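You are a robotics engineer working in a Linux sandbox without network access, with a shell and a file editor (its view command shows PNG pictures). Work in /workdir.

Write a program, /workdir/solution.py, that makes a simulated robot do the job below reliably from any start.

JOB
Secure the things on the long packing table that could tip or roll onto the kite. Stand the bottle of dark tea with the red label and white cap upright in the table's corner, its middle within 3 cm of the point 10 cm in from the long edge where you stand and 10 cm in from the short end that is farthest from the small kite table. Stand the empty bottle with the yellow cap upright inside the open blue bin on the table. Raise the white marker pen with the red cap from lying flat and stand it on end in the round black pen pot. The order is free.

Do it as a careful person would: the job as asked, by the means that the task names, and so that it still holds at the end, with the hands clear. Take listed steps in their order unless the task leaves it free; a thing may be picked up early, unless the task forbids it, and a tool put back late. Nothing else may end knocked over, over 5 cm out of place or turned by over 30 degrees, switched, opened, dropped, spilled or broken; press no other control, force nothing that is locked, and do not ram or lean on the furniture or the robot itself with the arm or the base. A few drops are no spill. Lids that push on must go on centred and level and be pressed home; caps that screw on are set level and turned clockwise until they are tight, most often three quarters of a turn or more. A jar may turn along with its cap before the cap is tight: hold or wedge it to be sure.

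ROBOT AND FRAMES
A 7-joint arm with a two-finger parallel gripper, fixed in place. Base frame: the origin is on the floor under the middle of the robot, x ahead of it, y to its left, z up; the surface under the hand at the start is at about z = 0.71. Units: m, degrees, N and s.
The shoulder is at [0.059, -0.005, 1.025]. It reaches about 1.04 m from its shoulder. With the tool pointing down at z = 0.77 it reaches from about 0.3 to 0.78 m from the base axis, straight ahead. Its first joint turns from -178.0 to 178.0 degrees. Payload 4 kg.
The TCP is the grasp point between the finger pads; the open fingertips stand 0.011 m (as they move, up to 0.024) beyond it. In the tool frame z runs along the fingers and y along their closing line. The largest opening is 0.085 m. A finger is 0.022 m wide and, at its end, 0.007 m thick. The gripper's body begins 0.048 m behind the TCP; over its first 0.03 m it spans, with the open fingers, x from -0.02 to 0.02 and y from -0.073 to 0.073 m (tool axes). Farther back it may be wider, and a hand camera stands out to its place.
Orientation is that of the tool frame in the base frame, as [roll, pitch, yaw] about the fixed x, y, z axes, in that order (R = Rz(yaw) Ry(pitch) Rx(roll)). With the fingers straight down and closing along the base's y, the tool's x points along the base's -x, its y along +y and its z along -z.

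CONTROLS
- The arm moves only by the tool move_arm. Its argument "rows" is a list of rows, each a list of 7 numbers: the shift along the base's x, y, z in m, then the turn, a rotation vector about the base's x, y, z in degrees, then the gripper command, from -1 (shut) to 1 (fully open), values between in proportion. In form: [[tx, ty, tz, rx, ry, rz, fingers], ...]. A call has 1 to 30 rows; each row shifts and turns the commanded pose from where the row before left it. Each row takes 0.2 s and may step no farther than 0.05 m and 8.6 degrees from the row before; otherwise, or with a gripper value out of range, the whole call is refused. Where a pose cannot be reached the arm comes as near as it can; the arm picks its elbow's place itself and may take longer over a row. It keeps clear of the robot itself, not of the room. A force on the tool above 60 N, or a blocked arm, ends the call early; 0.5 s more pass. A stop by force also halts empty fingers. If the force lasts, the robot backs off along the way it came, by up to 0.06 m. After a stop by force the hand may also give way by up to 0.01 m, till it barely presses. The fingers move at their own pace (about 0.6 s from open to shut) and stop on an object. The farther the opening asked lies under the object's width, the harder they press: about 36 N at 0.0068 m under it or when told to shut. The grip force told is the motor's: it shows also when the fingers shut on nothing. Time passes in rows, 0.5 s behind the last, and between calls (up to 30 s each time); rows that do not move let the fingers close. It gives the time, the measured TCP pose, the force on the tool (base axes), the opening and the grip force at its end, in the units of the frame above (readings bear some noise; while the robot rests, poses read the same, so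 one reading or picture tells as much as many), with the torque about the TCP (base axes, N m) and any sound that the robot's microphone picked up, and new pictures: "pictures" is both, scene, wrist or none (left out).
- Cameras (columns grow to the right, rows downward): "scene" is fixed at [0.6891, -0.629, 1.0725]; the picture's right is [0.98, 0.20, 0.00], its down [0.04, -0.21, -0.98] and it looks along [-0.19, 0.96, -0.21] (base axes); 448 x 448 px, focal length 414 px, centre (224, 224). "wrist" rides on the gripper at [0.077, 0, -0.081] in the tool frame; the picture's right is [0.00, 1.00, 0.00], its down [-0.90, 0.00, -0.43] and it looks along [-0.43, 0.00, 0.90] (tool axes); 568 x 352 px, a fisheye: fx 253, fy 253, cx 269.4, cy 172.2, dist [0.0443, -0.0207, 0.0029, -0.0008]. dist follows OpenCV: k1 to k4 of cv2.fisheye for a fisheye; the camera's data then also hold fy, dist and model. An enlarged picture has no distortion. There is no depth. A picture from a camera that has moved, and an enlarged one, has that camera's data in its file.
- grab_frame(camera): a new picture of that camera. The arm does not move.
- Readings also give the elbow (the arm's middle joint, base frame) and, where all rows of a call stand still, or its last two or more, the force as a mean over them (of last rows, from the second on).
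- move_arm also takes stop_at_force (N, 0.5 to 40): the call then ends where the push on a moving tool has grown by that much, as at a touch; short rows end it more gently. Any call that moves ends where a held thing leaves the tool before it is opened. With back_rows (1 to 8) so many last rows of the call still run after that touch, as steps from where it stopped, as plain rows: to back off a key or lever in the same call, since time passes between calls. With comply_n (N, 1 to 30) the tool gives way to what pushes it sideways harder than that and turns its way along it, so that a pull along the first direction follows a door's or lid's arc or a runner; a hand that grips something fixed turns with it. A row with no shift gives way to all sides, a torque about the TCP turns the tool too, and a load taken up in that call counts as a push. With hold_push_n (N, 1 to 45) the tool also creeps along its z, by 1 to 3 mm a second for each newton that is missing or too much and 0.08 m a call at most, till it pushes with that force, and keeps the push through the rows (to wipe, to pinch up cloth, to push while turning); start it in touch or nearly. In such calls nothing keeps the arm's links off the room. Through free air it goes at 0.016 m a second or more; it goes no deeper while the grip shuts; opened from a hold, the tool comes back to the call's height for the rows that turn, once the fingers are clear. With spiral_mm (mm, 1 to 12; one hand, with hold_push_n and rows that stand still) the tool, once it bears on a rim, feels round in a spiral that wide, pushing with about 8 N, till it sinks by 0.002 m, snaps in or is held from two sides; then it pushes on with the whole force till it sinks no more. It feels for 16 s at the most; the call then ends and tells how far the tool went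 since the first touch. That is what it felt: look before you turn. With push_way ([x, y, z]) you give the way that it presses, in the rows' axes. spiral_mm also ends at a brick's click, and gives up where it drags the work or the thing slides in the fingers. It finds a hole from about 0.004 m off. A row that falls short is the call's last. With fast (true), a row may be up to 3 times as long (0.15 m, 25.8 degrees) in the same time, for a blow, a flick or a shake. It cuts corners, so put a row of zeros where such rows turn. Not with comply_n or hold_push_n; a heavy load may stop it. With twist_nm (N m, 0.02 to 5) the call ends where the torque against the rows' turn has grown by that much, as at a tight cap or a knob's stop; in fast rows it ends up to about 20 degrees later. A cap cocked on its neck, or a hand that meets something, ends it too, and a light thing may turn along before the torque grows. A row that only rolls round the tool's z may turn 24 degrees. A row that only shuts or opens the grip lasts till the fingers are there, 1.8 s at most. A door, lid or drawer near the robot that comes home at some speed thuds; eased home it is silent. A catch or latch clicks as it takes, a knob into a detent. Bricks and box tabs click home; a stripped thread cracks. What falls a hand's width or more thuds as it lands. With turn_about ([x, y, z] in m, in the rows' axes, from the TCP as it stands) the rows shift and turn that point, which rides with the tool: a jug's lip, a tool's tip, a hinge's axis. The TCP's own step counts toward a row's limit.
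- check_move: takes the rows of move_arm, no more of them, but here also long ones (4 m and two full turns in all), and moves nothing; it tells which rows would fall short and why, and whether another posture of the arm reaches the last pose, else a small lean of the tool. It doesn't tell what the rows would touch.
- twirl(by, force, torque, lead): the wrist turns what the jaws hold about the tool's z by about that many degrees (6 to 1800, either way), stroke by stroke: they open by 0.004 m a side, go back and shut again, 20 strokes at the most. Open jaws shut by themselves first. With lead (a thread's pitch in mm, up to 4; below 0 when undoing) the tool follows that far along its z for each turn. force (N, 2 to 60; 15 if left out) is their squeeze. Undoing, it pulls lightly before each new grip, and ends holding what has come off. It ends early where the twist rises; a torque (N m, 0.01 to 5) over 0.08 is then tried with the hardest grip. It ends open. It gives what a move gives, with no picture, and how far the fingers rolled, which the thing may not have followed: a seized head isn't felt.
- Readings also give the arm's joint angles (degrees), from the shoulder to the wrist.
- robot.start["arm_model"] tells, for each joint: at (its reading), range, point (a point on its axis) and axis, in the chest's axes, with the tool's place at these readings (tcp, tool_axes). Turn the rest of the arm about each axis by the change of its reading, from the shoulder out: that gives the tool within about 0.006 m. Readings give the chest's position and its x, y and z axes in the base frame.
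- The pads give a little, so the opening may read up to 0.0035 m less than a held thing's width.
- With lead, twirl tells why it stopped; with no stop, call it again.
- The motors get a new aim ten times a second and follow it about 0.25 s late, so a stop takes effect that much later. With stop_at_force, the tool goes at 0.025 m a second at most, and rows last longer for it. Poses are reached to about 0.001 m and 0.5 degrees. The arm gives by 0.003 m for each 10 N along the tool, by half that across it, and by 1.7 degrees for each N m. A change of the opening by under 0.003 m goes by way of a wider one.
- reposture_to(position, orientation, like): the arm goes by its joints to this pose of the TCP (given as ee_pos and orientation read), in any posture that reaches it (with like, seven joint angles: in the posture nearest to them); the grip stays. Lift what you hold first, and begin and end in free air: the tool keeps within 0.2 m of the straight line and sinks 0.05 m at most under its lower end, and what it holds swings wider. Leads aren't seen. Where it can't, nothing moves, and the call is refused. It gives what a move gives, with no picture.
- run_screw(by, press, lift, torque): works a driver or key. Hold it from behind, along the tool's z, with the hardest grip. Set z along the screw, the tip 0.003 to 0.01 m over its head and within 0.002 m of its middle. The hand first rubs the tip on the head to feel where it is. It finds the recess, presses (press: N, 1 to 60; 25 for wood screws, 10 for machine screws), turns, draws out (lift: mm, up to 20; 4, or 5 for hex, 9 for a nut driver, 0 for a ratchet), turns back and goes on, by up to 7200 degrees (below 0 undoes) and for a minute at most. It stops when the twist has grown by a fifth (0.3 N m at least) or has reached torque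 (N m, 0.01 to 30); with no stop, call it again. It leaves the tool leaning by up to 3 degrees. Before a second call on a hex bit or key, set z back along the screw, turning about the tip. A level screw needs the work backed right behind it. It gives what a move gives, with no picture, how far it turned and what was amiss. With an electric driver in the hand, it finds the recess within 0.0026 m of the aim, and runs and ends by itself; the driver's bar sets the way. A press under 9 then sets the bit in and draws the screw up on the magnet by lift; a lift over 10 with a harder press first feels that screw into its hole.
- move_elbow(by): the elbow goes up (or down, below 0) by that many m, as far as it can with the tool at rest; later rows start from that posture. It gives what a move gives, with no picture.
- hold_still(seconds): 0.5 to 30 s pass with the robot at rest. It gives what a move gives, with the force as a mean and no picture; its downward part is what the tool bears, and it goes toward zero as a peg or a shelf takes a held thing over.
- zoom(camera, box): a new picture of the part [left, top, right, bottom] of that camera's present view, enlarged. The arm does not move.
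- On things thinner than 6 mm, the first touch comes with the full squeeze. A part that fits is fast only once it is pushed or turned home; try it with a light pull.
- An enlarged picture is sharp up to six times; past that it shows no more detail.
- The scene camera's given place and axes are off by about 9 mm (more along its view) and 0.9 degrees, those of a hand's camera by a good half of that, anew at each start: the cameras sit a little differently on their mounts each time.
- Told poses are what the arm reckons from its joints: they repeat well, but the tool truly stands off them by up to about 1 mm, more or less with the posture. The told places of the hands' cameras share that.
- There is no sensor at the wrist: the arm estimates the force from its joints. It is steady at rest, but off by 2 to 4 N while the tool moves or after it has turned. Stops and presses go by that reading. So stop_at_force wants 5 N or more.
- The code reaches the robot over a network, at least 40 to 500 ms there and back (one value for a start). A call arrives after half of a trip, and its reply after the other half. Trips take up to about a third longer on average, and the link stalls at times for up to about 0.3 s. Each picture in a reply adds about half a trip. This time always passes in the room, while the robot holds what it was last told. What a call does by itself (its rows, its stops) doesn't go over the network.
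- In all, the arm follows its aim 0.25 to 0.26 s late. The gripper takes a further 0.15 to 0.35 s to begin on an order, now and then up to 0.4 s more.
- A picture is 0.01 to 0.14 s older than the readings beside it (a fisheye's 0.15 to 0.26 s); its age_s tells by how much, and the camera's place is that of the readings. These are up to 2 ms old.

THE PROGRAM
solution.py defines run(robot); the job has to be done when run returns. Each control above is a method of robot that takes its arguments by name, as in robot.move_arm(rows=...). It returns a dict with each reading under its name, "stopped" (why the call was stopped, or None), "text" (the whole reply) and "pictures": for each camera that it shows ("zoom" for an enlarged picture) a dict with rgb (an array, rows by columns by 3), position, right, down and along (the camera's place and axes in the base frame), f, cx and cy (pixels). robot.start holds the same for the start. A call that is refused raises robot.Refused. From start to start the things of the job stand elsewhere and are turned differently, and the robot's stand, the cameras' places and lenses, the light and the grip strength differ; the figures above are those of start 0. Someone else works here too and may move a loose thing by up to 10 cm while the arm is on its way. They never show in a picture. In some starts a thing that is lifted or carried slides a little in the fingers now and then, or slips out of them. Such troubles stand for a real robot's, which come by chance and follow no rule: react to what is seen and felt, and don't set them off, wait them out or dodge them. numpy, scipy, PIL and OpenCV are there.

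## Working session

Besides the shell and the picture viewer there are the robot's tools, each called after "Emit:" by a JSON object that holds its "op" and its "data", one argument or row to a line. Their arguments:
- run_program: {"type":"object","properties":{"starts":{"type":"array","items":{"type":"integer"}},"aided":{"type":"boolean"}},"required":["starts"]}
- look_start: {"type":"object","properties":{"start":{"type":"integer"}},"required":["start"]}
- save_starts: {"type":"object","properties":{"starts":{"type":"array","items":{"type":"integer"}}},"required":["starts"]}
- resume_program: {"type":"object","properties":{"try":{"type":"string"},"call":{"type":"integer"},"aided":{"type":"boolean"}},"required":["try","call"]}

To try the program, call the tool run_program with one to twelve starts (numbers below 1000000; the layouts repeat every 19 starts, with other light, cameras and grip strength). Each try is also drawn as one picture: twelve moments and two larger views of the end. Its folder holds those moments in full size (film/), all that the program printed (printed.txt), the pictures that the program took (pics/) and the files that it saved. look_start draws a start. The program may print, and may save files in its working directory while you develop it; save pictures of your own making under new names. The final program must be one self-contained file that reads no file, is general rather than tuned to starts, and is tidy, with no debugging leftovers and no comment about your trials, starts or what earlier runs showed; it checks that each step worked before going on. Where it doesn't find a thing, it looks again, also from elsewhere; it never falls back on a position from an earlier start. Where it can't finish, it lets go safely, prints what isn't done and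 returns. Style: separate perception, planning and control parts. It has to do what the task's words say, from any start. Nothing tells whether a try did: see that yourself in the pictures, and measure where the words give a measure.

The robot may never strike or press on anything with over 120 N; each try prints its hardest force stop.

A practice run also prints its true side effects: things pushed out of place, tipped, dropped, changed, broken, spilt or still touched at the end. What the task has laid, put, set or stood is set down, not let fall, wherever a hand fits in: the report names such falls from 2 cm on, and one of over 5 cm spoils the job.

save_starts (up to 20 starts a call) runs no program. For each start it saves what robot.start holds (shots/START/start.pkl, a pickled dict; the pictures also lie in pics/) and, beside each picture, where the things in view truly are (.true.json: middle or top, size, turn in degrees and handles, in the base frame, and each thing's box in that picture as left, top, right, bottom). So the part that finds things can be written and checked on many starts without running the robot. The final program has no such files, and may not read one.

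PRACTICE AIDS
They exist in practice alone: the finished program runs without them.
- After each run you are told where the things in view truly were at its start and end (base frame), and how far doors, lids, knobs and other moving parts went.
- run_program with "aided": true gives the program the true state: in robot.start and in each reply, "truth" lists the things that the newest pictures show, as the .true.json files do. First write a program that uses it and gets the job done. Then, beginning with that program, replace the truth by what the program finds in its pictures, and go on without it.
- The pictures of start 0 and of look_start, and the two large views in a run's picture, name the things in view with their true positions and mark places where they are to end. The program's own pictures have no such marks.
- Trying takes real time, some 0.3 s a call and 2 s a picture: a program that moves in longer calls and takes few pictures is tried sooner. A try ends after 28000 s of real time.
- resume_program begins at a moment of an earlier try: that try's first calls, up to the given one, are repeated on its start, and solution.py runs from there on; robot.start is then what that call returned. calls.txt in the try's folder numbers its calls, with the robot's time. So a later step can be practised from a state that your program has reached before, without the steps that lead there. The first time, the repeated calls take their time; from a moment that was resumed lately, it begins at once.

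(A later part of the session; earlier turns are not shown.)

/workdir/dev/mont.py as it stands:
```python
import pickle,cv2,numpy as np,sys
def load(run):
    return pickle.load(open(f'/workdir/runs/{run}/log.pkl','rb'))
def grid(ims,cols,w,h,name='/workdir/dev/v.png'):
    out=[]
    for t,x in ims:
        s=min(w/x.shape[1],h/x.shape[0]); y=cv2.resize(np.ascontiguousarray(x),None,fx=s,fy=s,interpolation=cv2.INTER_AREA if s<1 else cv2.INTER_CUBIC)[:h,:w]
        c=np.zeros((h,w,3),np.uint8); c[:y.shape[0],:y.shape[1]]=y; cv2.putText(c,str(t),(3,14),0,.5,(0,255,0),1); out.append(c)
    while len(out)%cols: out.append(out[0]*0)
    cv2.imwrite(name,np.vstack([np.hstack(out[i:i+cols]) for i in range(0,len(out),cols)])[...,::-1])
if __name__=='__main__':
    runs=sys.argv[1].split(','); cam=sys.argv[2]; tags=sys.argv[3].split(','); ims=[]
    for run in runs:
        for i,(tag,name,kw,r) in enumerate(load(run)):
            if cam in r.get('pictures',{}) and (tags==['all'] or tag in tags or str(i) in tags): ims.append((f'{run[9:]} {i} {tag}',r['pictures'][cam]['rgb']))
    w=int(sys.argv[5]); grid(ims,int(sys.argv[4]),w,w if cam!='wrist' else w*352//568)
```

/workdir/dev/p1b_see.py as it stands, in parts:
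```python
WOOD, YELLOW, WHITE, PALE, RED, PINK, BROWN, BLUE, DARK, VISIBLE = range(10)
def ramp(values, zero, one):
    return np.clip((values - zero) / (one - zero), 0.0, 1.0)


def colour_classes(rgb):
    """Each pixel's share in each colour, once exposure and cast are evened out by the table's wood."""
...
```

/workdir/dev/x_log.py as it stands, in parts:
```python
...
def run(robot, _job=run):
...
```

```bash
    """(grasp, spot, turn) by which a fallen or leaning bottle is stood up near its foot."""
    ground = at_height(bottle.foot, table.z + BIN_FLOOR / 2)
    spots = [ground, *(spot for radius in (0.02, 0.04, 0.07, 0.12) for spot in circle(ground, UP, radius, 12))]
    spots.sort(key=lambda s: apart(s, ground) - 3 * min(space.room_at(s), 0.02) - 3 * min(table.margin(s), 0.07))
    opening, best = 0.06, (np.inf, None)
    for spot, way, slant, turn in itertools.product(spots[:3], (1, -1), range(0, 91, 10), range(-180, 181, 30)):
        pose = cap_pose(bottle, bearing(-way * bottle.axis), way * (slant - bottle.elevation))
        cost = strain(pose) + abs(turn) / 120 + abs(slant - 45 - bottle.elevation / 2) / 40
        if cost >= best[0]:
            continue
        grasp = Grasp(bottle, pose, pose.advanced(-BACK_OFF), opening)
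        path = righting_path(grasp, spot, turn)
        path = [grasp.ready, pose, *path, path[-1].advanced(-BACK_OFF)]
        cost += max(strain(p) for p in path)
        if cost < best[0] and np.abs(np.diff([p.twist for p in path])).max() < 90:
            cost += crowding(min(space.clearance(p, opening) for p in path))
            load = in_tool(bottle, pose)
            scrapes = np.clip([0.01 - space.clearance(p, opening, load) for p in path[1:-1]], 0, None)
            best = cheapest([best, (cost + 50 * scrapes.sum(), (grasp, spot, turn))])
    return best[1]


def space_without(table, things, *kinds):
    return Space(table.z, [thing for kind, thing in things.items() if kind not in kinds])


def plan_pick(table, things, kind):
    """(cost, grasp, the thing at its goal) for one step of the job."""
    thing, space = things[kind], space_without(table, things, kind)
    if kind == "pen":
        spot = things["pot"].foot + POT_FLOOR * UP
        return *plan_pen_grasp(space, space_without(table, things, "pen", "pot"), thing, spot), Thing(kind, spot, UP)
    spot = plan_bottle_spot(space, table, things, kind)
    if spot is None:
        return np.inf, None, thing
    foot = at_height(thing.foot, table.z)
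    risk, line = plan_carry(space, table, foot, spot)
    cost, grasp = plan_cap_grasp(space, Thing(kind, foot, UP), spot, line[:, 2].max() - table.z)
    return cost + risk / 2, grasp, Thing(kind, spot, UP)


def plan_order(table, things, kinds):
    """The order of the steps in which the things are least in each other's way."""
    goals = {kind: plan_pick(table, things, kind)[2] for kind in kinds}

    @functools.cache
    def cost(kind, done):
        return min(plan_pick(table, {**things, **{k: goals[k] for k in done}}, kind)[0], 100.0 - 10 * len(done))

    return min(itertools.permutations(kinds), key=lambda order: sum(cost(k, frozenset(order[:i])) for i, k in enumerate(order)))
'''
open('p2_plan.py','w').write(s)

s=open('p0_head.py').read()
s=s.replace("import itertools","import functools\nimport itertools")
s=s.replace('''NOMINAL_TABLE_Z = 0.71
''','''NOMINAL_TABLE_Z = 0.71

# Handling (m).
BACK_OFF = 0.06
CARRY_GAP = 0.03
PEN_OPENING = 0.042
PEN_HOVER = POT_HEIGHT + 0.02

STEPS = {
    "tea": "stand the tea bottle in the table's corner",
    "empty": "stand the empty bottle in the blue bin",
    "pen": "stand the marker pen in the pen pot",
}
CONTAINERS = {"empty": "bin", "pen": "pot"}
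NAMES = {"bin": "blue bin", "pot": "pen pot", "tea": "tea bottle", "empty": "empty bottle", "pen": "marker pen"}
''')
s=s.replace('''        return replace(self, at=self.at + by)
''','''        return replace(self, at=self.at + by)

    def advanced(self, by):
        """The pose shifted along the fingers."""
        return self.shifted(by * self.axes[:, 2])
''')
s=s.replace('''        return self.axis[2] > 0.98
''','''        return self.axis[2] > 0.99

    @property
    def elevation(self):
        return 90.0 - angle_between(self.axis, UP)

    @property
    def reversed(self):
        return Thing(self.kind, self.head, -self.axis)
''')
open('p0_head.py','w').write(s)
E
cat > p1c_scene.py <<'E'


class Scene:
    """What is known of the table and the things on it."""
    SURE, PLAUSIBLE = 0.4, 0.3

    def __init__(self, table):
        self.table = table
        self.things = {}

    def space(self, *without):
        return space_without(self.table, self.things, *without)

    def stance(self, thing):
        if thing.kind in ("bin", "pot") or (thing.upright and thing.kind != "pen"):
            return "standing"
        flat = abs(thing.elevation) < 2 and thing.foot[2] < self.table.z + OUTLINES[thing.kind][0][1] + 0.001
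        return "lying" if flat else "leaning"

    def find(self, kind, sights, near=None):
        """(fit, thing) for the best placing in whatever stance; the usual stance is preferred."""
        def in_stance(stance):
            return search(sights, self.table, kind, stance, near, 0.25)

        if kind in ("bin", "pot"):
            return in_stance("standing")
        usual = in_stance("lying" if kind == "pen" else "standing")
        if kind == "pen" and "pot" in self.things:
            usual = best_of(usual, pen_in_pot(sights, self.things["pot"]))
        elif kind != "pen":
            usual = best_of(usual, in_stance("lying"))
        if kind == "pen" and usual[0] > self.SURE:
            return usual
        fit, thing = in_stance("leaning")
        return (fit, thing) if fit > usual[0] + 0.15 and thing.elevation < 80 else usual

    def update(self, kind, sights):
        """Find a thing again where it was or near by. Returns whether it was found."""
        old = self.things[kind]
        stance = self.stance(old)
        fit, thing = refine(sights, old, stance)
        if fit < 0.75:
            other_fit, other = search(sights, self.table, kind, stance, old.middle, 0.2)
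            if other_fit > fit + 0.15:
                fit, thing = other_fit, other
        if fit > self.PLAUSIBLE:
            self.things[kind] = thing
        return fit > self.PLAUSIBLE

    def notice_moves(self, sight, without):
        """Take note of things that the sight clearly shows somewhere else."""
        for kind, old in self.things.items():
            stance = self.stance(old)
            if kind in without or stance == "leaning" or not in_view(sight, old):
                continue
            fit = fit_of([sight], kind, old.foot[None], old.axis[None], 0.005)[0]
            if fit < (0.55 if kind == "bin" else 0.2):
                other_fit, other = search([sight], self.table, kind, stance, old.middle)
                if other_fit > max(0.45, fit + 0.3):
                    self.things[kind] = other

    def knows(self, kind):
        """Whether the thing and the container it belongs in have been found."""
        return kind in self.things and CONTAINERS.get(kind, kind) in self.things

    def is_secured(self, kind):
        if not self.knows(kind):
            return False
        thing = self.things[kind]
        if kind == "tea":
            return thing.upright and apart(thing.foot, self.table.corner_spot) < 0.022
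        container = self.things[CONTAINERS[kind]]
        if kind == "pen":
            return abs(thing.elevation) > 50 and apart(thing.middle, container.foot) < POT_RADIUS
        offset = np.abs([container.axis, np.cross(UP, container.axis)] @ (thing.foot - container.foot))
        return thing.upright and bool(np.all(offset < np.array([BIN_LENGTH, BIN_WIDTH]) / 2 - 0.015))
E
cat > p3_ctrl.py <<'E'


# ======================================================================================
# Control
# ======================================================================================

class Setback(Exception):
    """A step did not work out; the job goes on from a new look at the table."""


class Arm:
    """Moves the tool along paths, works the fingers and keeps watch over what they hold."""
    ROW_TIME, MAX_ROWS = 0.2, 30
    TOUCH = 6.0

    def __init__(self, robot):
        self.robot = robot
        self.reading = robot.start
        self.fingers = 1.0
        self.load = None    # the held thing, in the tool frame
        self.trail = []     # the poses passed since it was taken up

    @property
    def pose(self):
        return Pose.of_reading(self.reading)

    @property
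    def opening(self):
        return self.reading["gripper_width"]

    def _call(self, control, **arguments):
        try:
            self.reading = getattr(self.robot, control)(**arguments)
        except self.robot.Refused as refusal:
            raise Setback(f"the robot refused a move ({refusal})") from refusal
        if self.load is not None and self.opening < GRIP_WIDTHS[self.load.kind][0]:
            lost, self.load = self.load, None
            raise Setback(f"the {NAMES[lost.kind]} is no longer between the fingers")

    def _row(self, a, b):
        turn = Rotation.from_matrix(b.axes @ a.axes.T).as_rotvec(degrees=True)
        return [*(b.at - a.at).tolist(), *turn.tolist(), self.fingers]

    def follow(self, path, speed=0.2, turn_speed=36.0, **stops):
        """Go through the poses, easing in and out. Returns why the arm stopped early, or None."""
        poses = [self.pose, *path]
        turns = Rotation.from_matrix([p.axes for p in poses])
        shifts = np.linalg.norm(np.diff([p.at for p in poses], axis=0), axis=1)
        swings = np.degrees((turns[1:] * turns[:-1].inv()).magnitude())
        clock = np.r_[0, np.cumsum(np.maximum(shifts / speed, swings / turn_speed) + 1e-6)]
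        calls = int(clock[-1] / (self.ROW_TIME * (self.MAX_ROWS - 3))) + 1
        count = int(clock[-1] / calls / self.ROW_TIME) + 3
        pace = np.minimum(np.minimum(np.arange(1, count + 1), np.arange(count, 0, -1)), 3)
        for call in range(calls):
            marks = np.interp((call + np.cumsum(pace) / pace.sum()) * clock[-1] / calls, clock, np.arange(len(poses)))
            legs = np.minimum(marks.astype(int), len(poses) - 2)
            aims = [self.pose] + [blend(poses[i], poses[i + 1], mark - i) for i, mark in zip(legs, marks)]
            self._call("move_arm", rows=[self._row(a, b) for a, b in zip(aims, aims[1:])], **stops)
            if self.reading["stopped"]:
                self.trail += aims[:1 + int(np.argmin([np.linalg.norm(p.at - self.pose.at) for p in aims]))]
                return self.reading["stopped"]
            self.trail += aims
        return None

    def travel(self, path, **how):
        """Follow a path that has to be gone to its end."""
        if path is None:
            raise Setback("there is no clear way for the arm")
        stopped = self.follow(path, **how)
        if stopped:
            raise Setback(f"a move ended early ({stopped})")
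        if np.linalg.norm(self.pose.at - path[-1].at) > 0.012:
            raise Setback("the arm fell short of its aim")

    def feel_toward(self, pose, beyond=0.0):
        """Creep to the pose, and so much lower, until a touch. Returns how far short of the pose that was."""
        for _ in range(4):
            before = self.pose.at
            stopped = self.follow([pose.shifted(-beyond * UP)], speed=0.02, stop_at_force=self.TOUCH)
            short = float(np.linalg.norm(self.pose.at - pose.at + beyond * UP)) - beyond
            if not stopped or short < 0.004 or np.linalg.norm(self.pose.at - before) < 0.004:
                break
        return short

    def aim_fingers(self, opening):
        """Set the opening that the fingers go to during the next move."""
        self.fingers = float(np.clip(2 * opening / FULL_OPENING - 1, -1, 1))

    def stand_still(self, rows=3, **arguments):
        self._call("move_arm", rows=[[0.0] * 6 + [self.fingers]] * rows, **arguments)
        return self.reading

    def grip(self, thing):
        """Shut the fingers on the thing, which they draw into their middle plane."""
        self.aim_fingers(0.0)
        self.stand_still(4)
        least, most = GRIP_WIDTHS[thing.kind]
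        if not least < self.opening < most:
            raise Setback(f"the fingers did not get hold of the {NAMES[thing.kind]}")
        load = in_tool(thing, self.pose)
        load = Thing(thing.kind, load.foot * [1, 0, 1], unit(load.axis * [1, 0, 1]))
        self.load = min(load, load.reversed, key=lambda held: np.linalg.norm(held.head))
        self.trail = [self.pose]

    def release(self):
        """Open the fingers and draw them back from what they held."""
        self.load = None
        self.aim_fingers(self.opening + 0.026)
        self.stand_still(4)
        self.follow([self.pose.advanced(-BACK_OFF)], speed=0.06)

    def put_back(self):
        """Take the load back the way it came and set it down there."""
        origin = self.trail[0]
        way = [p for p in self.trail[::-1] if np.linalg.norm(p.at - origin.at) > 0.025]
        if way:
            self.follow(way, speed=0.08)
        self.feel_toward(origin)
        self.release()

    def rise(self, z):
        """Go up to a height, straight at first, and open the empty fingers there."""
        if self.fingers == -1.0 and self.opening > 0.004:
            self.release()
        if self.pose.at[2] < z:
            for _ in range(2):
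                if not self.follow([raised(self.pose, min(z, self.pose.at[2] + 0.08)), raised(self.pose, z)], speed=0.12):
                    break
        self.aim_fingers(FULL_OPENING)

    def reposture(self, pose):
        """Go by the joints into the elbow-up posture that the plans assume."""
        orientation = Rotation.from_matrix(pose.axes).as_euler("xyz", degrees=True)
        self._call("reposture_to", position=pose.at.tolist(), orientation=orientation.tolist(), like=posture(pose)[0].tolist())
E
sed -i 's/^PEN_HOVER = POT_HEIGHT + 0.02/PEN_HOVER = POT_HEIGHT + 0.02\nGRIP_WIDTHS = {"tea": (0.022, 0.038), "empty": (0.022, 0.038), "pen": (0.012, 0.026)}/' p0_head.py
cat > p4_job.py <<'E'


# ======================================================================================
# The job
# ======================================================================================

class Job:
    """Surveys the table, secures the things one by one and surveys again until all of them hold."""
    ROUNDS, TRIES_PER_STEP = 14, 6
    SAFE_HEIGHT = NOMINAL_TABLE_Z + 0.45

    def __init__(self, robot):
        self.robot = robot
        self.arm = Arm(robot)
        self.mount = np.zeros(6)
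        self.scene = None
        self.tries = dict.fromkeys(STEPS, 0)

    def work(self):
        """Do the job; returns the steps that are not done."""
        for _ in range(self.ROUNDS):
            try:
                self.survey()
                if self.scene is None or not self.pending():
                    break
                while self.pending():
                    self.secure(self.next_step())
            except Setback as setback:
                print(f"Looking again, since {setback}.")
                self.withdraw()
        return [step for kind, step in STEPS.items() if self.scene is None or not self.scene.is_secured(kind)]

    def pending(self):
        return [kind for kind in STEPS
                if self.scene.knows(kind) and not self.scene.is_secured(kind) and self.tries[kind] < self.TRIES_PER_STEP]

    def next_step(self):
        """Fallen bottles come first, and steps that keep failing last."""
        fewest = min(self.tries[kind] for kind in self.pending())
        kinds = [kind for kind in self.pending() if self.tries[kind] < fewest + 3]
        fallen = [kind for kind in kinds if kind != "pen" and not self.scene.things[kind].upright]
        return (fallen or plan_order(self.scene.table, self.scene.things, kinds))[0]

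    def secure(self, kind):
        self.tries[kind] += 1
        if kind == "pen":
            self.pot_pen()
        else:
            if not self.scene.things[kind].upright:
                self.right_bottle(kind)
            if not self.scene.is_secured(kind):
                self.move_bottle(kind)

    def withdraw(self):
        """Get the hand empty and clear of everything."""
        try:
            if self.arm.load is not None:
                self.arm.put_back()
            self.arm.rise(self.SAFE_HEIGHT)
        except Setback as setback:
            print(f"While drawing back, {setback}.")

    # ---- Looking ----

    def look(self, *subjects):
        """A new sight. Things other than the subjects and the load are checked for having been moved."""
        sight = Sight(self.arm.stand_still(1, pictures="wrist"), self.mount, self.arm.load)
        self.scene.notice_moves(sight, subjects + self.held_kinds())
        return sight

    def held_kinds(self):
        return () if self.arm.load is None else (self.arm.load.kind,)

    def go_to(self, pose, opening=FULL_OPENING):
        """Go through free air; empty fingers take the opening on the way."""
        arm = self.arm
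        if arm.load is None:
            arm.aim_fingers(opening)
        else:
            opening = arm.opening
        path = plan_transit(self.scene.space(*self.held_kinds()), arm.pose, pose, opening, arm.load)
        arm.travel(path, speed=0.2 if arm.load is None else 0.14)

    def look_at(self, point, distance, count, *subjects):
        """Close sights of a point, from as many directions."""
        sights = []
        for _ in range(count):
            pose = plan_view(self.scene.space(), point, distance, self.arm.pose, [point - s.eye for s in sights])
            if pose is not None:
                self.go_to(pose)
                sights.append(self.look(*subjects))
        return sights

    def tour(self, turn=0.0):
        """Visit the survey poses, yielding a reading with a picture at each."""
        first, *others = survey_poses(turn)
        self.arm.rise(self.SAFE_HEIGHT)
        self.arm.reposture(first)
        yield self.arm.stand_still(pictures="wrist")
        for pose in others:
            self.arm.travel(arcs([self.arm.pose, pose]))
            yield self.arm.stand_still(1, pictures="wrist")

    def first_survey(self):
        """Calibrate the camera and find the table, turning to other sides if need be."""
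        for turn in (0.0, 8.0, -35.0, 40.0):
            readings, enlarged = [], []
            for reading in self.tour(turn):
                box = zoom_box(View(reading["pictures"]["wrist"], np.zeros(6)), survey_aim(turn), 0.25)
                readings.append(reading)
                enlarged.append(View(self.robot.zoom(camera="wrist", box=box)["pictures"]["zoom"], np.zeros(6)))
            mount, table_z, agreeing = calibrate(enlarged)
            sights = [Sight(reading, mount) for reading in readings]
            table = find_table(sights, table_z)
            if table is not None and (agreeing >= 40 or turn != 0.0):
                self.mount, self.scene = mount, Scene(table)
                return sights
        print("The packing table was not found.")
        return None

    def survey(self):
        """Find all things anew."""
        sights = self.first_survey() if self.scene is None else [Sight(reading, self.mount) for reading in self.tour()]
        if sights is None:
            return
        scene, hints = self.scene, {}
        before, scene.things = scene.things, {}
        for kind in NAMES:
            fit, thing = scene.find(kind, sights)
            if thing is not None:
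                scene.things[kind] = thing
            if fit < scene.SURE:
                hints[kind] = [t.middle for t in (thing, before.get(kind), scene.things.get(CONTAINERS.get(kind))) if t]
        for kind, points in hints.items():
            self.seek(kind, points + search_points(scene.table))

    def seek(self, kind, points):
        """Look for a thing from close by, at one point after the other."""
        for point in points:
            sights = self.look_at(point, 0.35, 2, kind)
            fit, thing = self.scene.find(kind, sights, point) if sights else (0.0, None)
            if fit > self.scene.SURE:
                self.scene.things[kind] = thing
                return
        self.scene.things.pop(kind, None)
        print(f"The {NAMES[kind]} was not found.")

    def confirm(self, kind, sights):
        """The thing as the sights show it."""
        if not sights or not self.scene.update(kind, sights):
            raise Setback(f"the {NAMES[kind]} was not seen where it was expected")
        return self.scene.things[kind]

    def inspect(self, kind):
        """Measure a thing's place from close above it."""
        for _ in range(3):
            old = self.scene.things[kind]
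            stance = self.scene.stance(old)
            if kind in ("tea", "empty"):
                point, distance, count = (old.head, 0.22, 1) if old.upright else (old.middle, 0.32, 2)
            else:
                point, distance, count = old.middle, 0.4 if kind == "bin" else 0.31, 1 + (stance == "leaning")
            if apart(self.confirm(kind, self.look_at(point, distance, count, kind)).middle, old.middle) < 0.02:
                break

    # ---- Handling ----

    def take(self, grasp):
        """Grip a thing after a last look from just short of it. Returns the grasp as it was made."""
        if grasp is None:
            raise Setback("the hand found no room for a grasp")
        old = grasp.thing
        self.go_to(grasp.ready, grasp.opening)
        sight = self.look(old.kind)
        if old.upright or (old.kind == "pen" and self.scene.stance(old) == "lying" and in_view(sight, old)):
            new = self.confirm(old.kind, [sight])
            if max(apart(new.head, old.head), apart(new.foot, old.foot)) > 0.012:
                raise Setback(f"the {NAMES[old.kind]} is no longer where it was")
            grasp = grasp.adjusted(new)
        if self.arm.feel_toward(grasp.pose) > 0.006:
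            self.arm.follow([grasp.ready], speed=0.06)
            raise Setback(f"the hand met something on its way to the {NAMES[old.kind]}")
        self.arm.grip(grasp.thing)
        return grasp

    def lower(self, pose):
        """Lower the load until it bears. Returns whether that was at the height of the pose."""
        return -0.012 < self.arm.feel_toward(pose, beyond=0.015) < 0.025

    def leave_standing(self, kind):
        """Let go of the bottle and see that it stands."""
        foot = at_height(in_room(self.arm.load, self.arm.pose).foot, self.scene.table.z)
        self.arm.release()
        self.scene.things[kind] = Thing(kind, foot, UP)
        self.confirm(kind, [self.look(kind)])

    def right_bottle(self, kind):
        self.inspect(kind)
        plan = plan_righting(self.scene.space(kind), self.scene.table, self.scene.things[kind])
        if plan is None:
            raise Setback(f"the hand found no way to raise the {NAMES[kind]}")
        grasp, spot, turn = plan
        path = righting_path(self.take(grasp), spot, turn)
        self.arm.travel(path, speed=0.07, turn_speed=25.0)
        self.lower(path[-1].shifted(-0.005 * UP))
        self.leave_standing(kind)

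    def move_bottle(self, kind):
        arm, scene = self.arm, self.scene
        if kind in CONTAINERS:
            self.inspect(CONTAINERS[kind])
        self.inspect(kind)
        grasp = self.take(plan_pick(scene.table, scene.things, kind)[1])
        twist = grasp.pose.heading - azimuth(grasp.thing.foot)
        arm.travel([arm.pose.shifted(CARRY_GAP * UP)], speed=0.06)
        for _ in range(10):
            self.look()
            space, foot = scene.space(kind), in_room(arm.load, arm.pose).foot
            spot = plan_bottle_spot(space, scene.table, scene.things, kind)
            if spot is None:
                break
            if apart(foot, spot) < 0.006:
                hover = arm.pose
                if self.lower(standing_pose(arm.load, spot, azimuth(spot) + twist)):
                    self.leave_standing(kind)
                    return
                arm.travel([hover], speed=0.06)
                break
            line = plan_carry(space, scene.table, foot, spot)[1]
            leg = line if apart(foot, spot) < 0.35 else line[:len(line) // 2]
            path = [standing_pose(arm.load, point, azimuth(point) + twist) for point in leg]
            if any(posture(pose) is None for pose in path):
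                break
            arm.travel(path, speed=0.12)
        raise Setback(f"the {NAMES[kind]} could not be brought down on its place")

    def pot_pen(self):
        arm, scene = self.arm, self.scene
        self.inspect("pot")
        self.inspect("pen")
        grasp = self.take(plan_pick(scene.table, scene.things, "pen")[1])
        first_sight, first_load = self.look(), arm.load
        arm.travel([grasp.ready], speed=0.06)

        def pose_in_pot(sight):
            likeness, load = held_pen(first_sight, sight, first_load)
            if likeness > 0.75:
                arm.load = load
            spot = scene.things["pot"].foot + POT_FLOOR * UP
            pose = plan_stand(scene.space("pen", "pot"), arm.load, spot, arm.pose.twist)[1]
            if pose is None:
                raise Setback("the hand found no room at the pen pot")
            return pose

        down = pose_in_pot(first_sight)
        for _ in range(3):
            peek = plan_peek(scene.space("pen"), scene.table, arm.pose, down.shifted(PEN_HOVER * UP), arm.load)
            if peek is not None:
                self.go_to(peek)
                sight = self.look("pot")
                self.confirm("pot", [sight])
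                down = pose_in_pot(sight)
            self.go_to(down.shifted(PEN_HOVER * UP))
            down = pose_in_pot(self.look("pot"))
            hover = down.shifted(PEN_HOVER * UP)
            self.go_to(hover)
            if self.lower(down) and self.still_there("pot"):
                scene.things["pen"] = in_room(arm.load, arm.pose)
                arm.release()
                fit, pen = pen_in_pot(self.look_at(scene.things["pot"].head, 0.28, 2, "pen"), scene.things["pot"])
                if fit < scene.PLAUSIBLE:
                    raise Setback("the marker pen was not seen in the pot")
                scene.things["pen"] = pen
                return
            arm.travel([hover], speed=0.06)
        raise Setback("the marker pen did not go into the pot")

    def still_there(self, kind):
        """False if a new look shows that the thing has gone from its place."""
        sight, thing = self.look(kind), self.scene.things[kind]
        return not in_view(sight, thing) or refine([sight], thing, self.scene.stance(thing))[0] > self.scene.PLAUSIBLE


def run(robot):
    job = Job(robot)
    try:
        undone = job.work()
    finally:
        job.withdraw()
    for step in undone:
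        print(f"Not done: {step}.")
    if not undone:
        print("Both bottles and the pen stand in their places.")
E
python3 - <<'E'
s=open('/workdir/dev/p2_plan.py').read()
s=s.replace('def plan_view(','''def survey_poses(turn):
    """Poses that show the table within reach from different sides, heights and turns of the hand."""
    stations = ((35, 0.47, 0.54, 0, 25), (8, 0.56, 0.49, 55, 25), (36, 0.6, 0.39, 100, 5), (70, 0.52, 0.49, -55, 18))
    return [Pose(at_height(SHOULDER + reach * level(side + turn), NOMINAL_TABLE_Z + height), side + turn + twist, lean)
            for side, reach, height, twist, lean in stations]


def survey_aim(turn):
    """The point of the table that all survey poses show."""
    return at_height(SHOULDER + 0.69 * level(38.0 + turn), NOMINAL_TABLE_Z)


def search_points(table):
    """Points that cover the part of the table within reach."""
    points = [table.corner + a * table.along + b * table.inward for a in np.arange(0.15, 1.2, 0.28) for b in (0.14, 0.42)]
    return [point for point in points if apart(point, SHOULDER) < 0.95]


def plan_view(''')
open('/workdir/dev/p2_plan.py','w').write('\n'+s if not s.startswith('\n\n') else s)
s=open('/workdir/dev/p1a_cam.py').read()
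s=s.replace('def sample(','''def zoom_box(view, point, radius):
    """The part of a view that shows so much round a point."""
    half = min(130.0, view.focal[0] * radius / np.linalg.norm(point - view.eye))
    size = np.array(view.rgb.shape[1::-1])
    middle = np.clip(view.project(point), 0, size)
    return np.clip([middle - half, middle + half], 0, size).astype(int).ravel().tolist()


def sample(''')
open('/workdir/dev/p1a_cam.py','w').write(s)
s=open('/workdir/dev/p1b_see.py').read()
open('/workdir/dev/p1b_see.py','w').write('\n'+s if not s.startswith('\n\n') else s)
E
cat > x_log.py <<'E'


class _Logged:
    def __init__(s, robot):
        s._r=robot; s.start=robot.start; s.Refused=robot.Refused; s.log=[('start','start',{},robot.start)]; s.t=0
    def __getattr__(s,name):
        f=getattr(s._r,name)
        def call(**kw):
            import sys
            fr=sys._getframe(1); names=[]
            while fr:
                n=fr.f_code.co_name
                if n not in('_call','follow','stand_still','run','work','secure','traced','call') and n[0]!='<' and fr.f_code.co_filename==call.__code__.co_filename: names.append(n)
                fr=fr.f_back
            tag='.'.join(names[::-1])
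            if 'SABOTAGE' in globals(): kw=SABOTAGE(s,tag,name,kw)
            r=f(**kw); s.log.append((tag,name,kw,r)); s.t=r.get('time',s.t)
            if name!='zoom' and (r['stopped'] or r.get('heard')): print('   [call',len(s.log)-1,tag,'t',r.get('time'),(r['stopped'] or '')[:45],r.get('heard',''),r['ee_pos'],r['gripper_width'],r['force'],']')
            return r
        return call

def _fmt(x):
    if isinstance(x,Thing): return f'{x.kind}@{np.round(x.middle,3).tolist()}'+('' if x.upright else f'/b{bearing(x.axis):.0f}e{x.elevation:.0f}')
    if isinstance(x,Pose): return f'P{np.round(x.at,3).tolist()}/t{x.twist:.0f}l{x.lean:.0f}r{x.roll:.0f}'
    if isinstance(x,Grasp): return 'G'+_fmt(x.pose)
    if isinstance(x,Table): return f'T{np.round(x.corner_spot,3).tolist()}'
    if isinstance(x,(float,np.floating)): return f'{x:.3f}'
    if isinstance(x,np.ndarray): return str(np.round(x,4).tolist())
    if isinstance(x,(tuple,list)): return '('+' '.join(_fmt(y) for y in x)+')'
    return str(x) if isinstance(x,(str,int,bool,np.bool_,type(None))) else ''

def run(robot, _job=run):
    import pickle,io,contextlib,traceback,sys
    L=_Logged(robot); G=globals()
    def trace(owner,name,only=None):
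        f=G[name] if owner is None else getattr(owner,name)
        def traced(*a,**k):
            r=f(*a,**k); c=sys._getframe(1).f_code.co_name
            if only is None or c in only: print(f'{len(L.log)-1} t{L.t:.0f} {c}>{name}',*[x for x in a if isinstance(x,str)],_fmt(r))
            return r
        if owner is None: G[name]=traced
        else: setattr(owner,name,traced)
    if not G.get('_traced'):
        G['_traced']=1
    for n in('calibrate','find_table','plan_order','plan_peek','held_pen','plan_righting'): trace(None,n)
    trace(None,'plan_pick',('move_bottle','pot_pen')); trace(None,'plan_stand',('pose_in_pot',)); trace(None,'refine',('update','still_there')); trace(None,'search',('notice_moves',)); trace(None,'pen_in_pot',('pot_pen','leave_in_pot'))
    trace(Scene,'find'); trace(Arm,'feel_toward'); trace(Job,'confirm')
    buf=io.StringIO()
    try:
        with contextlib.redirect_stdout(buf): _job(L)
    except Exception:
        buf.write(traceback.format_exc()); print(traceback.format_exc()[-400:])
    finally:
        pickle.dump(L.log,open('log.pkl','wb')); open('out.txt','w').write(buf.getvalue())
        print('\n'.join(l[:110] for l in buf.getvalue().splitlines() if l[:1].isupper()))
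E
cat > build.sh <<'E'
#!/bin/bash
cd /workdir/dev; cat p0_head.py p1a_cam.py p1b_see.py p1c_scene.py p2_plan.py p3_ctrl.py p4_job.py "$@" > ../solution.py; python3 -c "import sys; sys.path.insert(0,'/workdir'); sys.dont_write_bytecode=True; import solution; print('ok',sys.version[:6])"
E
chmod +x build.sh; ./build.sh x_log.py
```

```text
ok 3.13.1
```

Emit:
{"op": "run_program", "data": {
  "starts": [19,34]
}}

```text
start 19: the program ran to its end; ended at 471 s after 183 calls; force stops 0; side effects: empty bottle tipped; picture: runs/006_start19/film.png
truly, at the start (base frame, m): empty bottle middle [0.479, 0.263, 0.823], turned 132.0 degrees; packing table front top [0.643, 0.135, 0.71], turned -45.0 degrees; empty bottle middle [0.474, 0.392, 0.823], turned 153.0 degrees; marker pen middle [0.497, 0.524, 0.719], turned 138.0 degrees; pen pot middle [0.259, 0.514, 0.759], turned 162.0 degrees; lid middle [0.479, 0.263, 0.932], turned 132.0 degrees; lid middle [0.474, 0.392, 0.932], turned 153.0 degrees
truly, at the end (base frame, m): empty bottle middle [0.161, 0.572, 0.823], turned -179.0 degrees; packing table front top [0.643, 0.135, 0.71], turned -45.0 degrees; empty bottle middle [0.901, 0.07, 0.032], turned 175.0 degrees; parts bin top [0.704, 0.136, 0.714], turned 179.0 degrees; marker pen middle [0.26, 0.514, 0.781], turned -152.0 degrees; pen pot middle [0.259, 0.514, 0.759], turned 162.0 degrees
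Looking again, since the marker pen is no longer between the fingers.
Looking again, since the hand found no way to raise the empty bottle.
Looking again, since the empty bottle is no longer between the fingers.
Looking again, since the empty bottle was not seen where it was expected.
Looking again, since the empty bottle was not seen where it was expected.
Looking again, since the empty bottle was not seen where it was expected.
Not done: stand the empty bottle in the blue bin.

start 34: the program ran to its end; ended at 431 s after 165 calls; force stops 0; side effects: none; picture: runs/006_start34/film.png
truly, at the start (base frame, m): empty bottle middle [0.486, 0.301, 0.823], turned -40.0 degrees; packing table front top [0.714, 0.064, 0.71], turned -45.0 degrees; empty bottle middle [0.642, 0.231, 0.823], turned 59.0 degrees; marker pen middle [0.581, 0.424, 0.719], turned 29.0 degrees; pen pot middle [0.403, 0.423, 0.759], turned -35.0 degrees; lid middle [0.486, 0.301, 0.932], turned -40.0 degrees; lid middle [0.642, 0.231, 0.932], turned 59.0 degrees
truly, at the end (base frame, m): empty bottle middle [0.232, 0.5, 0.823], turned -4.0 degrees; packing table front top [0.714, 0.064, 0.71], turned -45.0 degrees; empty bottle middle [0.837, 0.002, 0.827], turned 37.0 degrees; marker pen middle [0.404, 0.421, 0.781], turned 121.0 degrees; pen pot middle [0.403, 0.423, 0.759], turned -35.0 degrees; lid middle [0.232, 0.5, 0.932], turned -4.0 degrees
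Looking again, since the hand found no way to raise the empty bottle.
Looking again, since the hand found no way to raise the empty bottle.
Looking again, since the hand found no way to raise the empty bottle.
Looking again, since the hand found no way to raise the empty bottle.
Looking again, since the hand found no way to raise the empty bottle.
Not done: stand the empty bottle in the blue bin.
```

```bash
cd /workdir/runs && cut -c1-190 006_start19/out.txt | head -90; echo; grep -n "empty" 006_start34/out.txt | cut -c1-150 | head -24
```

```text
13 t24 first_survey>calibrate ([0.0001, -0.0103, 0.006, 0.0005, -0.0018, -0.0061] 0.710 600)
13 t24 first_survey>find_table T[0.163, 0.573, 0.71]
13 t24 survey>find bin (0.749 bin@[0.704, 0.139, 0.772]/b90e0)
13 t24 survey>find pot (0.463 pot@[0.26, 0.514, 0.759])
13 t24 survey>find tea (0.625 tea@[0.479, 0.264, 0.824])
13 t24 survey>find empty (0.886 empty@[0.474, 0.392, 0.824])
13 t24 survey>find pen (0.747 pen@[0.496, 0.522, 0.719]/b137e0)
13 t24 next_step>plan_order (empty tea pen)
15 t42 update>refine standing (0.847 bin@[0.703, 0.132, 0.772]/b89e0)
15 t42 inspect>confirm bin bin@[0.703, 0.132, 0.772]/b89e0
17 t46 update>refine standing (1.000 empty@[0.474, 0.392, 0.824])
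17 t46 inspect>confirm empty empty@[0.474, 0.392, 0.824]
17 t46 move_bottle>plan_pick empty (1.226 GP[0.473, 0.391, 0.94]/t0l15r0 empty@[0.703, 0.132, 0.828])
19 t50 update>refine standing (1.000 empty@[0.473, 0.392, 0.824])
19 t50 take>confirm empty empty@[0.473, 0.392, 0.824]
20 t54 take>feel_toward 0.001
   [call 26 move_bottle.lower.feel_toward t 68.8 stopped in row 13: the force on the tool chan  [0.7019, 0.1322, 0.9432] 0.0308 [0.2, 0.1, 1.3] ]
26 t69 lower>feel_toward 0.000
29 t74 update>refine standing (1.000 empty@[0.704, 0.131, 0.824])
29 t74 leave_standing>confirm empty empty@[0.704, 0.131, 0.824]
29 t74 next_step>plan_order (tea pen)
31 t79 notice_moves>search bin standing (0.338 bin@[0.728, 0.136, 0.772]/b86e0)
31 t79 update>refine standing (0.843 tea@[0.479, 0.264, 0.824])
31 t79 inspect>confirm tea tea@[0.479, 0.264, 0.824]
31 t79 move_bottle>plan_pick tea (1.004 GP[0.479, 0.264, 0.94]/t0l0r0 tea@[0.163, 0.573, 0.824])
33 t82 notice_moves>search bin standing (0.280 bin@[0.726, 0.135, 0.772]/b85e0)
33 t82 update>refine standing (0.492 tea@[0.48, 0.265, 0.824])
33 t82 take>confirm tea tea@[0.48, 0.265, 0.824]
34 t87 take>feel_toward 0.001
37 t91 notice_moves>search bin standing (0.277 bin@[0.729, 0.132, 0.772]/b84e0)
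39 t96 notice_moves>search bin standing (0.487 bin@[0.716, 0.121, 0.772]/b88e0)
41 t101 notice_moves>search bin standing (0.554 bin@[0.705, 0.13, 0.772]/b90e0)
   [call 43 move_bottle.lower.feel_toward t 109.8 stopped in row 15: the force on the tool chan  [0.1627, 0.5736, 0.9401] 0.0304 [0.7, -0.8, -2.5] ]
43 t110 lower>feel_toward 0.000
46 t115 notice_moves>search bin standing (0.561 bin@[0.705, 0.13, 0.772]/b89e0)
46 t115 update>refine standing (0.433 tea@[0.161, 0.573, 0.824])
46 t115 leave_standing>confirm tea tea@[0.161, 0.573, 0.824]
46 t115 next_step>plan_order (pen)
48 t119 update>refine standing (0.713 pot@[0.259, 0.514, 0.759])
48 t119 inspect>confirm pot pot@[0.259, 0.514, 0.759]
50 t122 notice_moves>search bin standing (0.370 bin@[0.709, 0.134, 0.772]/b90e0)
50 t122 update>refine lying (0.904 pen@[0.497, 0.522, 0.719]/b137e0)
50 t122 inspect>confirm pen pen@[0.497, 0.522, 0.719]/b137e0
50 t122 pot_pen>plan_pick pen (0.538 GP[0.458, 0.556, 0.74]/t-97l30r5 pen@[0.259, 0.514, 0.781])
52 t128 update>refine lying (0.906 pen@[0.498, 0.523, 0.719]/b137e0)
52 t128 take>confirm pen pen@[0.498, 0.523, 0.719]/b137e0
53 t132 take>feel_toward 0.001
Looking again, since the marker pen is no longer between the fingers.
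   [call 57 withdraw.rise t 137.2 stopped in row 1: the held thing left the too  [0.456, 0.5538, 0.7846] 0.0 [1.6, -0.5, 1.4] ]
66 t162 survey>find bin (0.442 bin@[0.704, 0.137, 0.772]/b89e0)
66 t162 survey>find pot (0.554 pot@[0.259, 0.514, 0.759])
66 t162 survey>find tea (0.635 tea@[0.163, 0.571, 0.824])
66 t162 survey>find empty (0.996 empty@[0.744, 0.126, 0.838]/b171e68)
66 t162 survey>find pen (0.704 pen@[0.496, 0.529, 0.719]/b138e0)
70 t177 notice_moves>search bin standing (0.423 bin@[0.703, 0.137, 0.772]/b89e0)
70 t177 update>refine leaning (0.926 empty@[0.727, 0.134, 0.835]/b-172e78)
70 t177 inspect>confirm empty empty@[0.727, 0.134, 0.835]/b-172e78
70 t177 right_bottle>plan_righting None
Looking again, since the hand found no way to raise the empty bottle.
80 t200 survey>find bin (0.443 bin@[0.704, 0.136, 0.772]/b90e0)
80 t200 survey>find pot (0.551 pot@[0.259, 0.515, 0.759])
80 t200 survey>find tea (0.629 tea@[0.162, 0.571, 0.824])
80 t200 survey>find empty (0.987 empty@[0.744, 0.115, 0.844]/b159e65)
80 t200 survey>find pen (0.724 pen@[0.497, 0.529, 0.719]/b138e0)
84 t216 notice_moves>search bin standing (0.415 bin@[0.704, 0.136, 0.772]/b89e0)
84 t216 update>refine leaning (0.837 empty@[0.728, 0.127, 0.832]/b170e77)
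84 t216 inspect>confirm empty empty@[0.728, 0.127, 0.832]/b170e77
84 t216 right_bottle>plan_righting (GP[0.702, 0.132, 0.944]/t-21l13r0 [0.7142, 0.1225, 0.712] 0)
87 t225 take>feel_toward 0.001
   [call 90 right_bottle.lower.feel_toward t 230.8 stopped in row 5: the force on the tool chang  [0.7148, 0.1225, 0.9441] 0.0304 [-1.3, 1.1, 0.0] ]
90 t231 lower>feel_toward 0.002
93 t236 notice_moves>search bin standing (0.484 bin@[0.704, 0.135, 0.772]/b89e0)
93 t236 update>refine standing (0.022 empty@[0.697, 0.122, 0.824])
93 t236 leave_standing>confirm empty empty@[0.792, 0.125, 0.824]
95 t239 update>refine standing (0.485 bin@[0.704, 0.134, 0.772]/b89e0)
95 t239 inspect>confirm bin bin@[0.704, 0.134, 0.772]/b89e0
97 t242 notice_moves>search bin standing (0.499 bin@[0.704, 0.135, 0.772]/b89e0)
97 t242 update>refine standing (1.000 empty@[0.789, 0.129, 0.824])
97 t242 inspect>confirm empty empty@[0.789, 0.129, 0.824]
97 t242 move_bottle>plan_pick empty (0.910 GP[0.785, 0.129, 0.939]/t0l25r0 empty@[0.704, 0.134, 0.828])
99 t246 notice_moves>search bin standing (0.416 bin@[0.703, 0.115, 0.772]/b89e0)
99 t246 update>refine standing (1.000 empty@[0.792, 0.129, 0.824])
99 t246 take>confirm empty empty@[0.792, 0.129, 0.824]
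100 t251 take>feel_toward 0.000
   [call 106 move_bottle.lower.feel_toward t 263.5 stopped in row 16: the held thing left the to thud [0.7, 0.1337, 0.9925] 0.0 [-0.5, -0.2, -1.1] ]
Looking again, since the empty bottle is no longer between the fingers.
   [call 107 withdraw.rise t 265.9  thud, thud, thud [0.6995, 0.1333, 1.1605] 0.0 [-1.0, 0.0, -2.3] ]
115 t283 survey>find bin (0.752 bin@[0.704, 0.136, 0.772]/b89e0)
115 t283 survey>find pot (0.548 pot@[0.259, 0.514, 0.759])
115 t283 survey>find tea (0.625 tea@[0.163, 0.571, 0.824])

6:13 t24 survey>find empty (0.821 empty@[0.641, 0.231, 0.824])
8:13 t24 next_step>plan_order (tea empty pen)
21:27 t71 next_step>plan_order (empty pen)
24:31 t84 update>refine standing (1.000 empty@[0.643, 0.231, 0.824])
25:31 t84 inspect>confirm empty empty@[0.643, 0.231, 0.824]
26:31 t84 move_bottle>plan_pick empty (1.656 GP[0.639, 0.23, 0.939]/t0l30r0 empty@[0.837, 0.003, 0.828])
27:33 t87 update>refine standing (1.000 empty@[0.642, 0.231, 0.824])
28:33 t87 take>confirm empty empty@[0.642, 0.231, 0.824]
33:44 t115 update>refine standing (1.000 empty@[0.837, 0.003, 0.824])
34:44 t115 leave_standing>confirm empty empty@[0.837, 0.003, 0.824]
59:77 t194 survey>find empty (0.970 empty@[0.893, -0.036, 0.854]/b145e51)
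62:81 t210 update>refine leaning (0.587 empty@[0.88, -0.017, 0.853]/b156e64)
63:81 t210 inspect>confirm empty empty@[0.854, 0.022, 0.831]/b-129e76
65:85 t217 update>refine leaning (0.798 empty@[0.859, 0.012, 0.831]/b-156e77)
66:85 t217 inspect>confirm empty empty@[0.859, 0.012, 0.831]/b-156e77
68:Looking again, since the hand found no way to raise the empty bottle.
72:95 t239 survey>find empty (0.974 empty@[0.882, -0.035, 0.846]/b140e57)
75:99 t254 update>refine leaning (0.416 empty@[0.875, -0.015, 0.849]/b164e67)
76:99 t254 inspect>confirm empty empty@[0.844, 0.037, 0.832]/b-100e71
78:103 t263 update>refine leaning (0.844 empty@[0.832, 0.022, 0.833]/b-76e80)
79:103 t263 inspect>confirm empty empty@[0.832, 0.022, 0.833]/b-76e80
81:Looking again, since the hand found no way to raise the empty bottle.
85:112 t285 survey>find empty (0.974 empty@[0.893, -0.034, 0.845]/b147e54)
88:116 t301 update>refine leaning (0.712 empty@[0.879, -0.02, 0.844]/b152e65)
```

```bash
cd /workdir/dev && python3 - <<'E'
from mont import *
ims=[]
for run,idx in(('006_start19',[60,62,64,66,68,70,86,93,95,97,99,103,105,109]),('006_start34',[71,73,75,77,79,81])):
    L=load(run)
    for i in idx:
        if 'wrist' in L[i][3].get('pictures',{}): ims.append((f'{run[9:]} {i}',L[i][3]['pictures']['wrist']['rgb']))
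grid(ims,4,420,260)
E
```

```text
(no output)
```

View /workdir/dev/v.png

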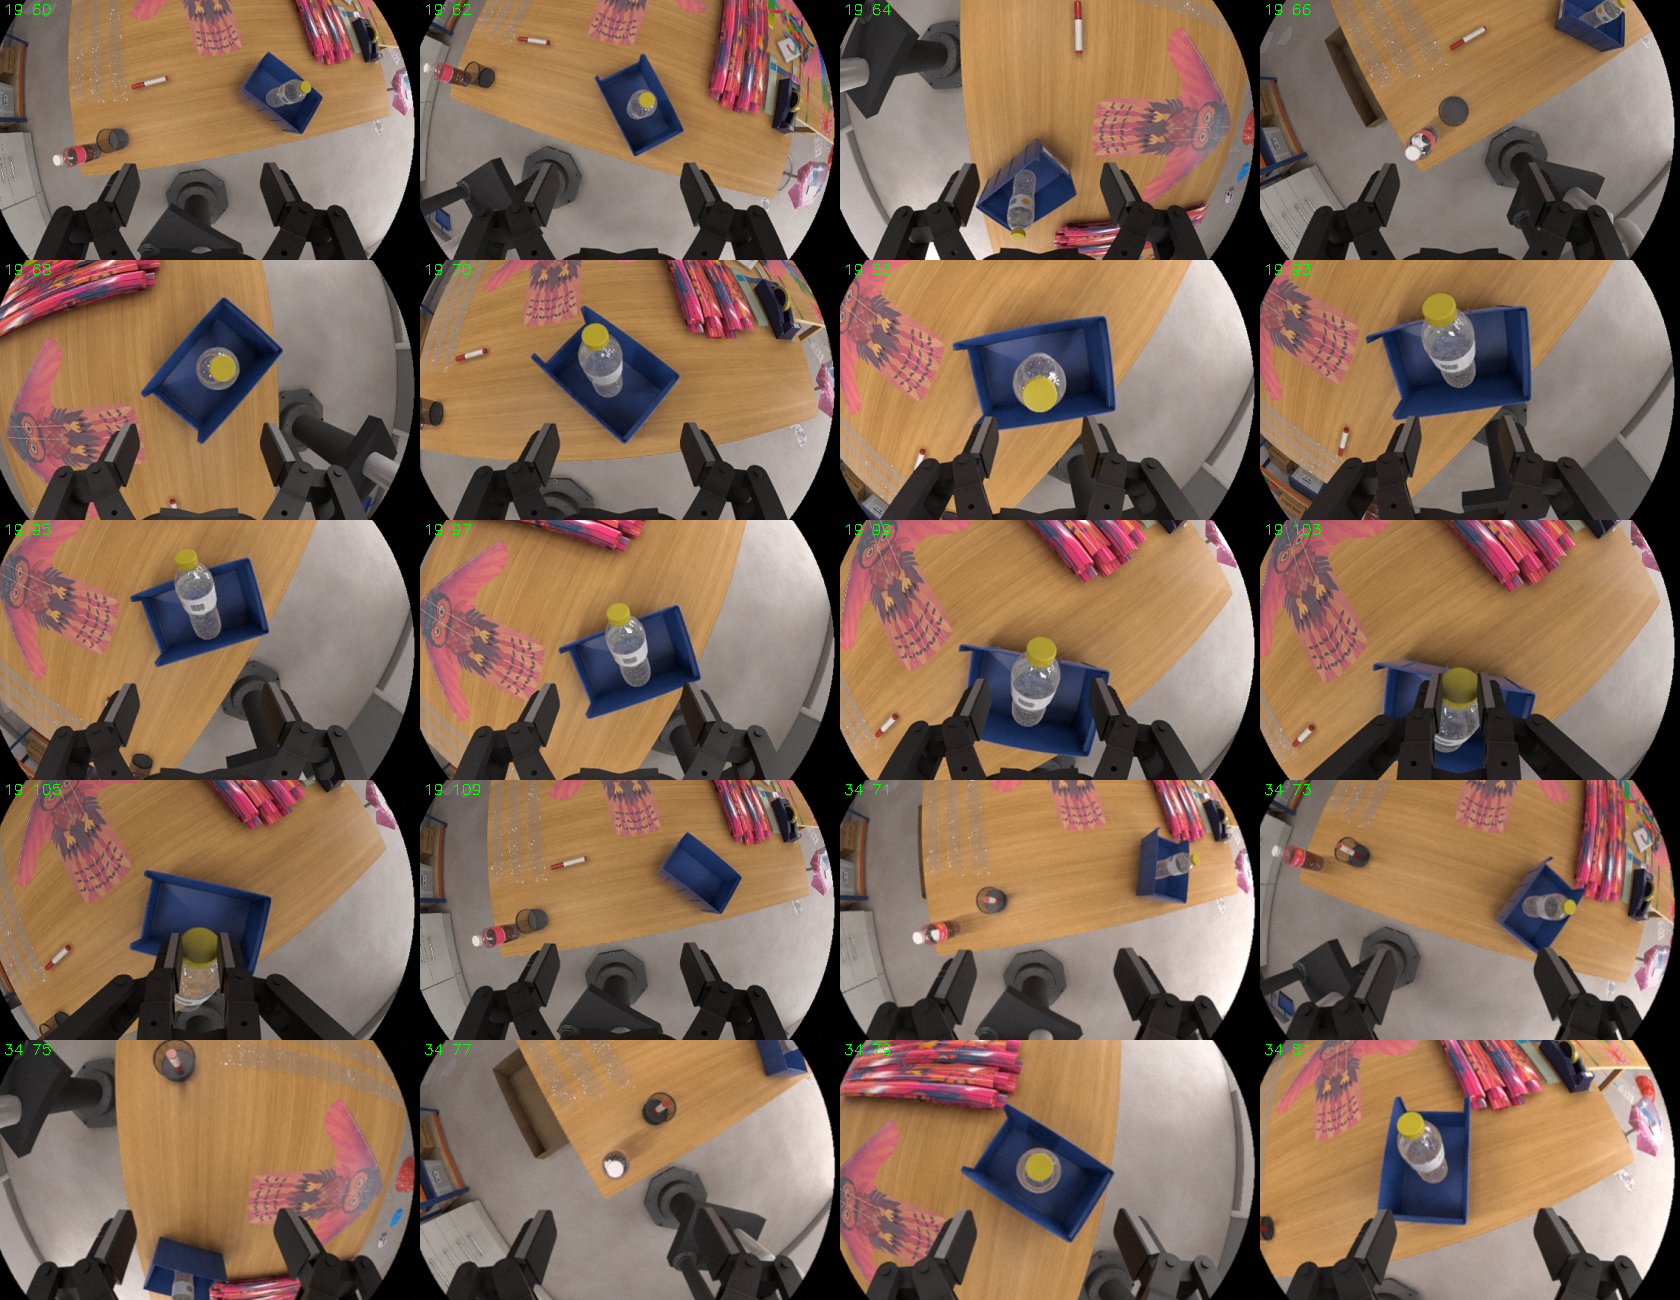

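```bash
cd /workdir/dev && cat > t_milk.py <<'E'
from common import *
ims=[]
for run,idx in(('006_start19',[3,6,9,17,19,60,68,70,86,93,99,33,46]),('006_start34',[31,73])):
    L=load(run)
    for i in idx:
        if 'wrist' not in L[i][3].get('pictures',{}): print('no',i); continue
        rgb=L[i][3]['pictures']['wrist']['rgb']; C=colour_classes(rgb)
        y,x=np.unravel_index(cv2.GaussianBlur(C[YELLOW],None,4).argmax(),C[0].shape) if i not in(33,46) else (190,270)
        logs=np.log(cv2.GaussianBlur(rgb.astype(np.float32),None,.6)+2)
        red,warm=logs[...,0]-logs[...,1],logs[...,1]-logs[...,2]
        wood=(red>.15)&(red<.5)&(warm>.33)&(warm<.8)&(rgb[...,0]>60)
        logs=logs-np.median(logs[wood],0)+np.log([1,.78,.49]); rb=logs[...,0]-logs[...,2]
        m=np.where(rb>0,ramp(rb,.68,.5),ramp(rb,-.75,-.45))
        x=np.clip(x,80,488); y=np.clip(y,80,272); sl=np.s_[y-80:y+80,x-80:x+80]
        ims+=[(i,rgb[sl]),('',np.dstack([(m[sl]*255).astype(np.uint8)]*3))]
montage(ims,6,250,250)
E
python3 t_milk.py
```

```text
(no output)
```

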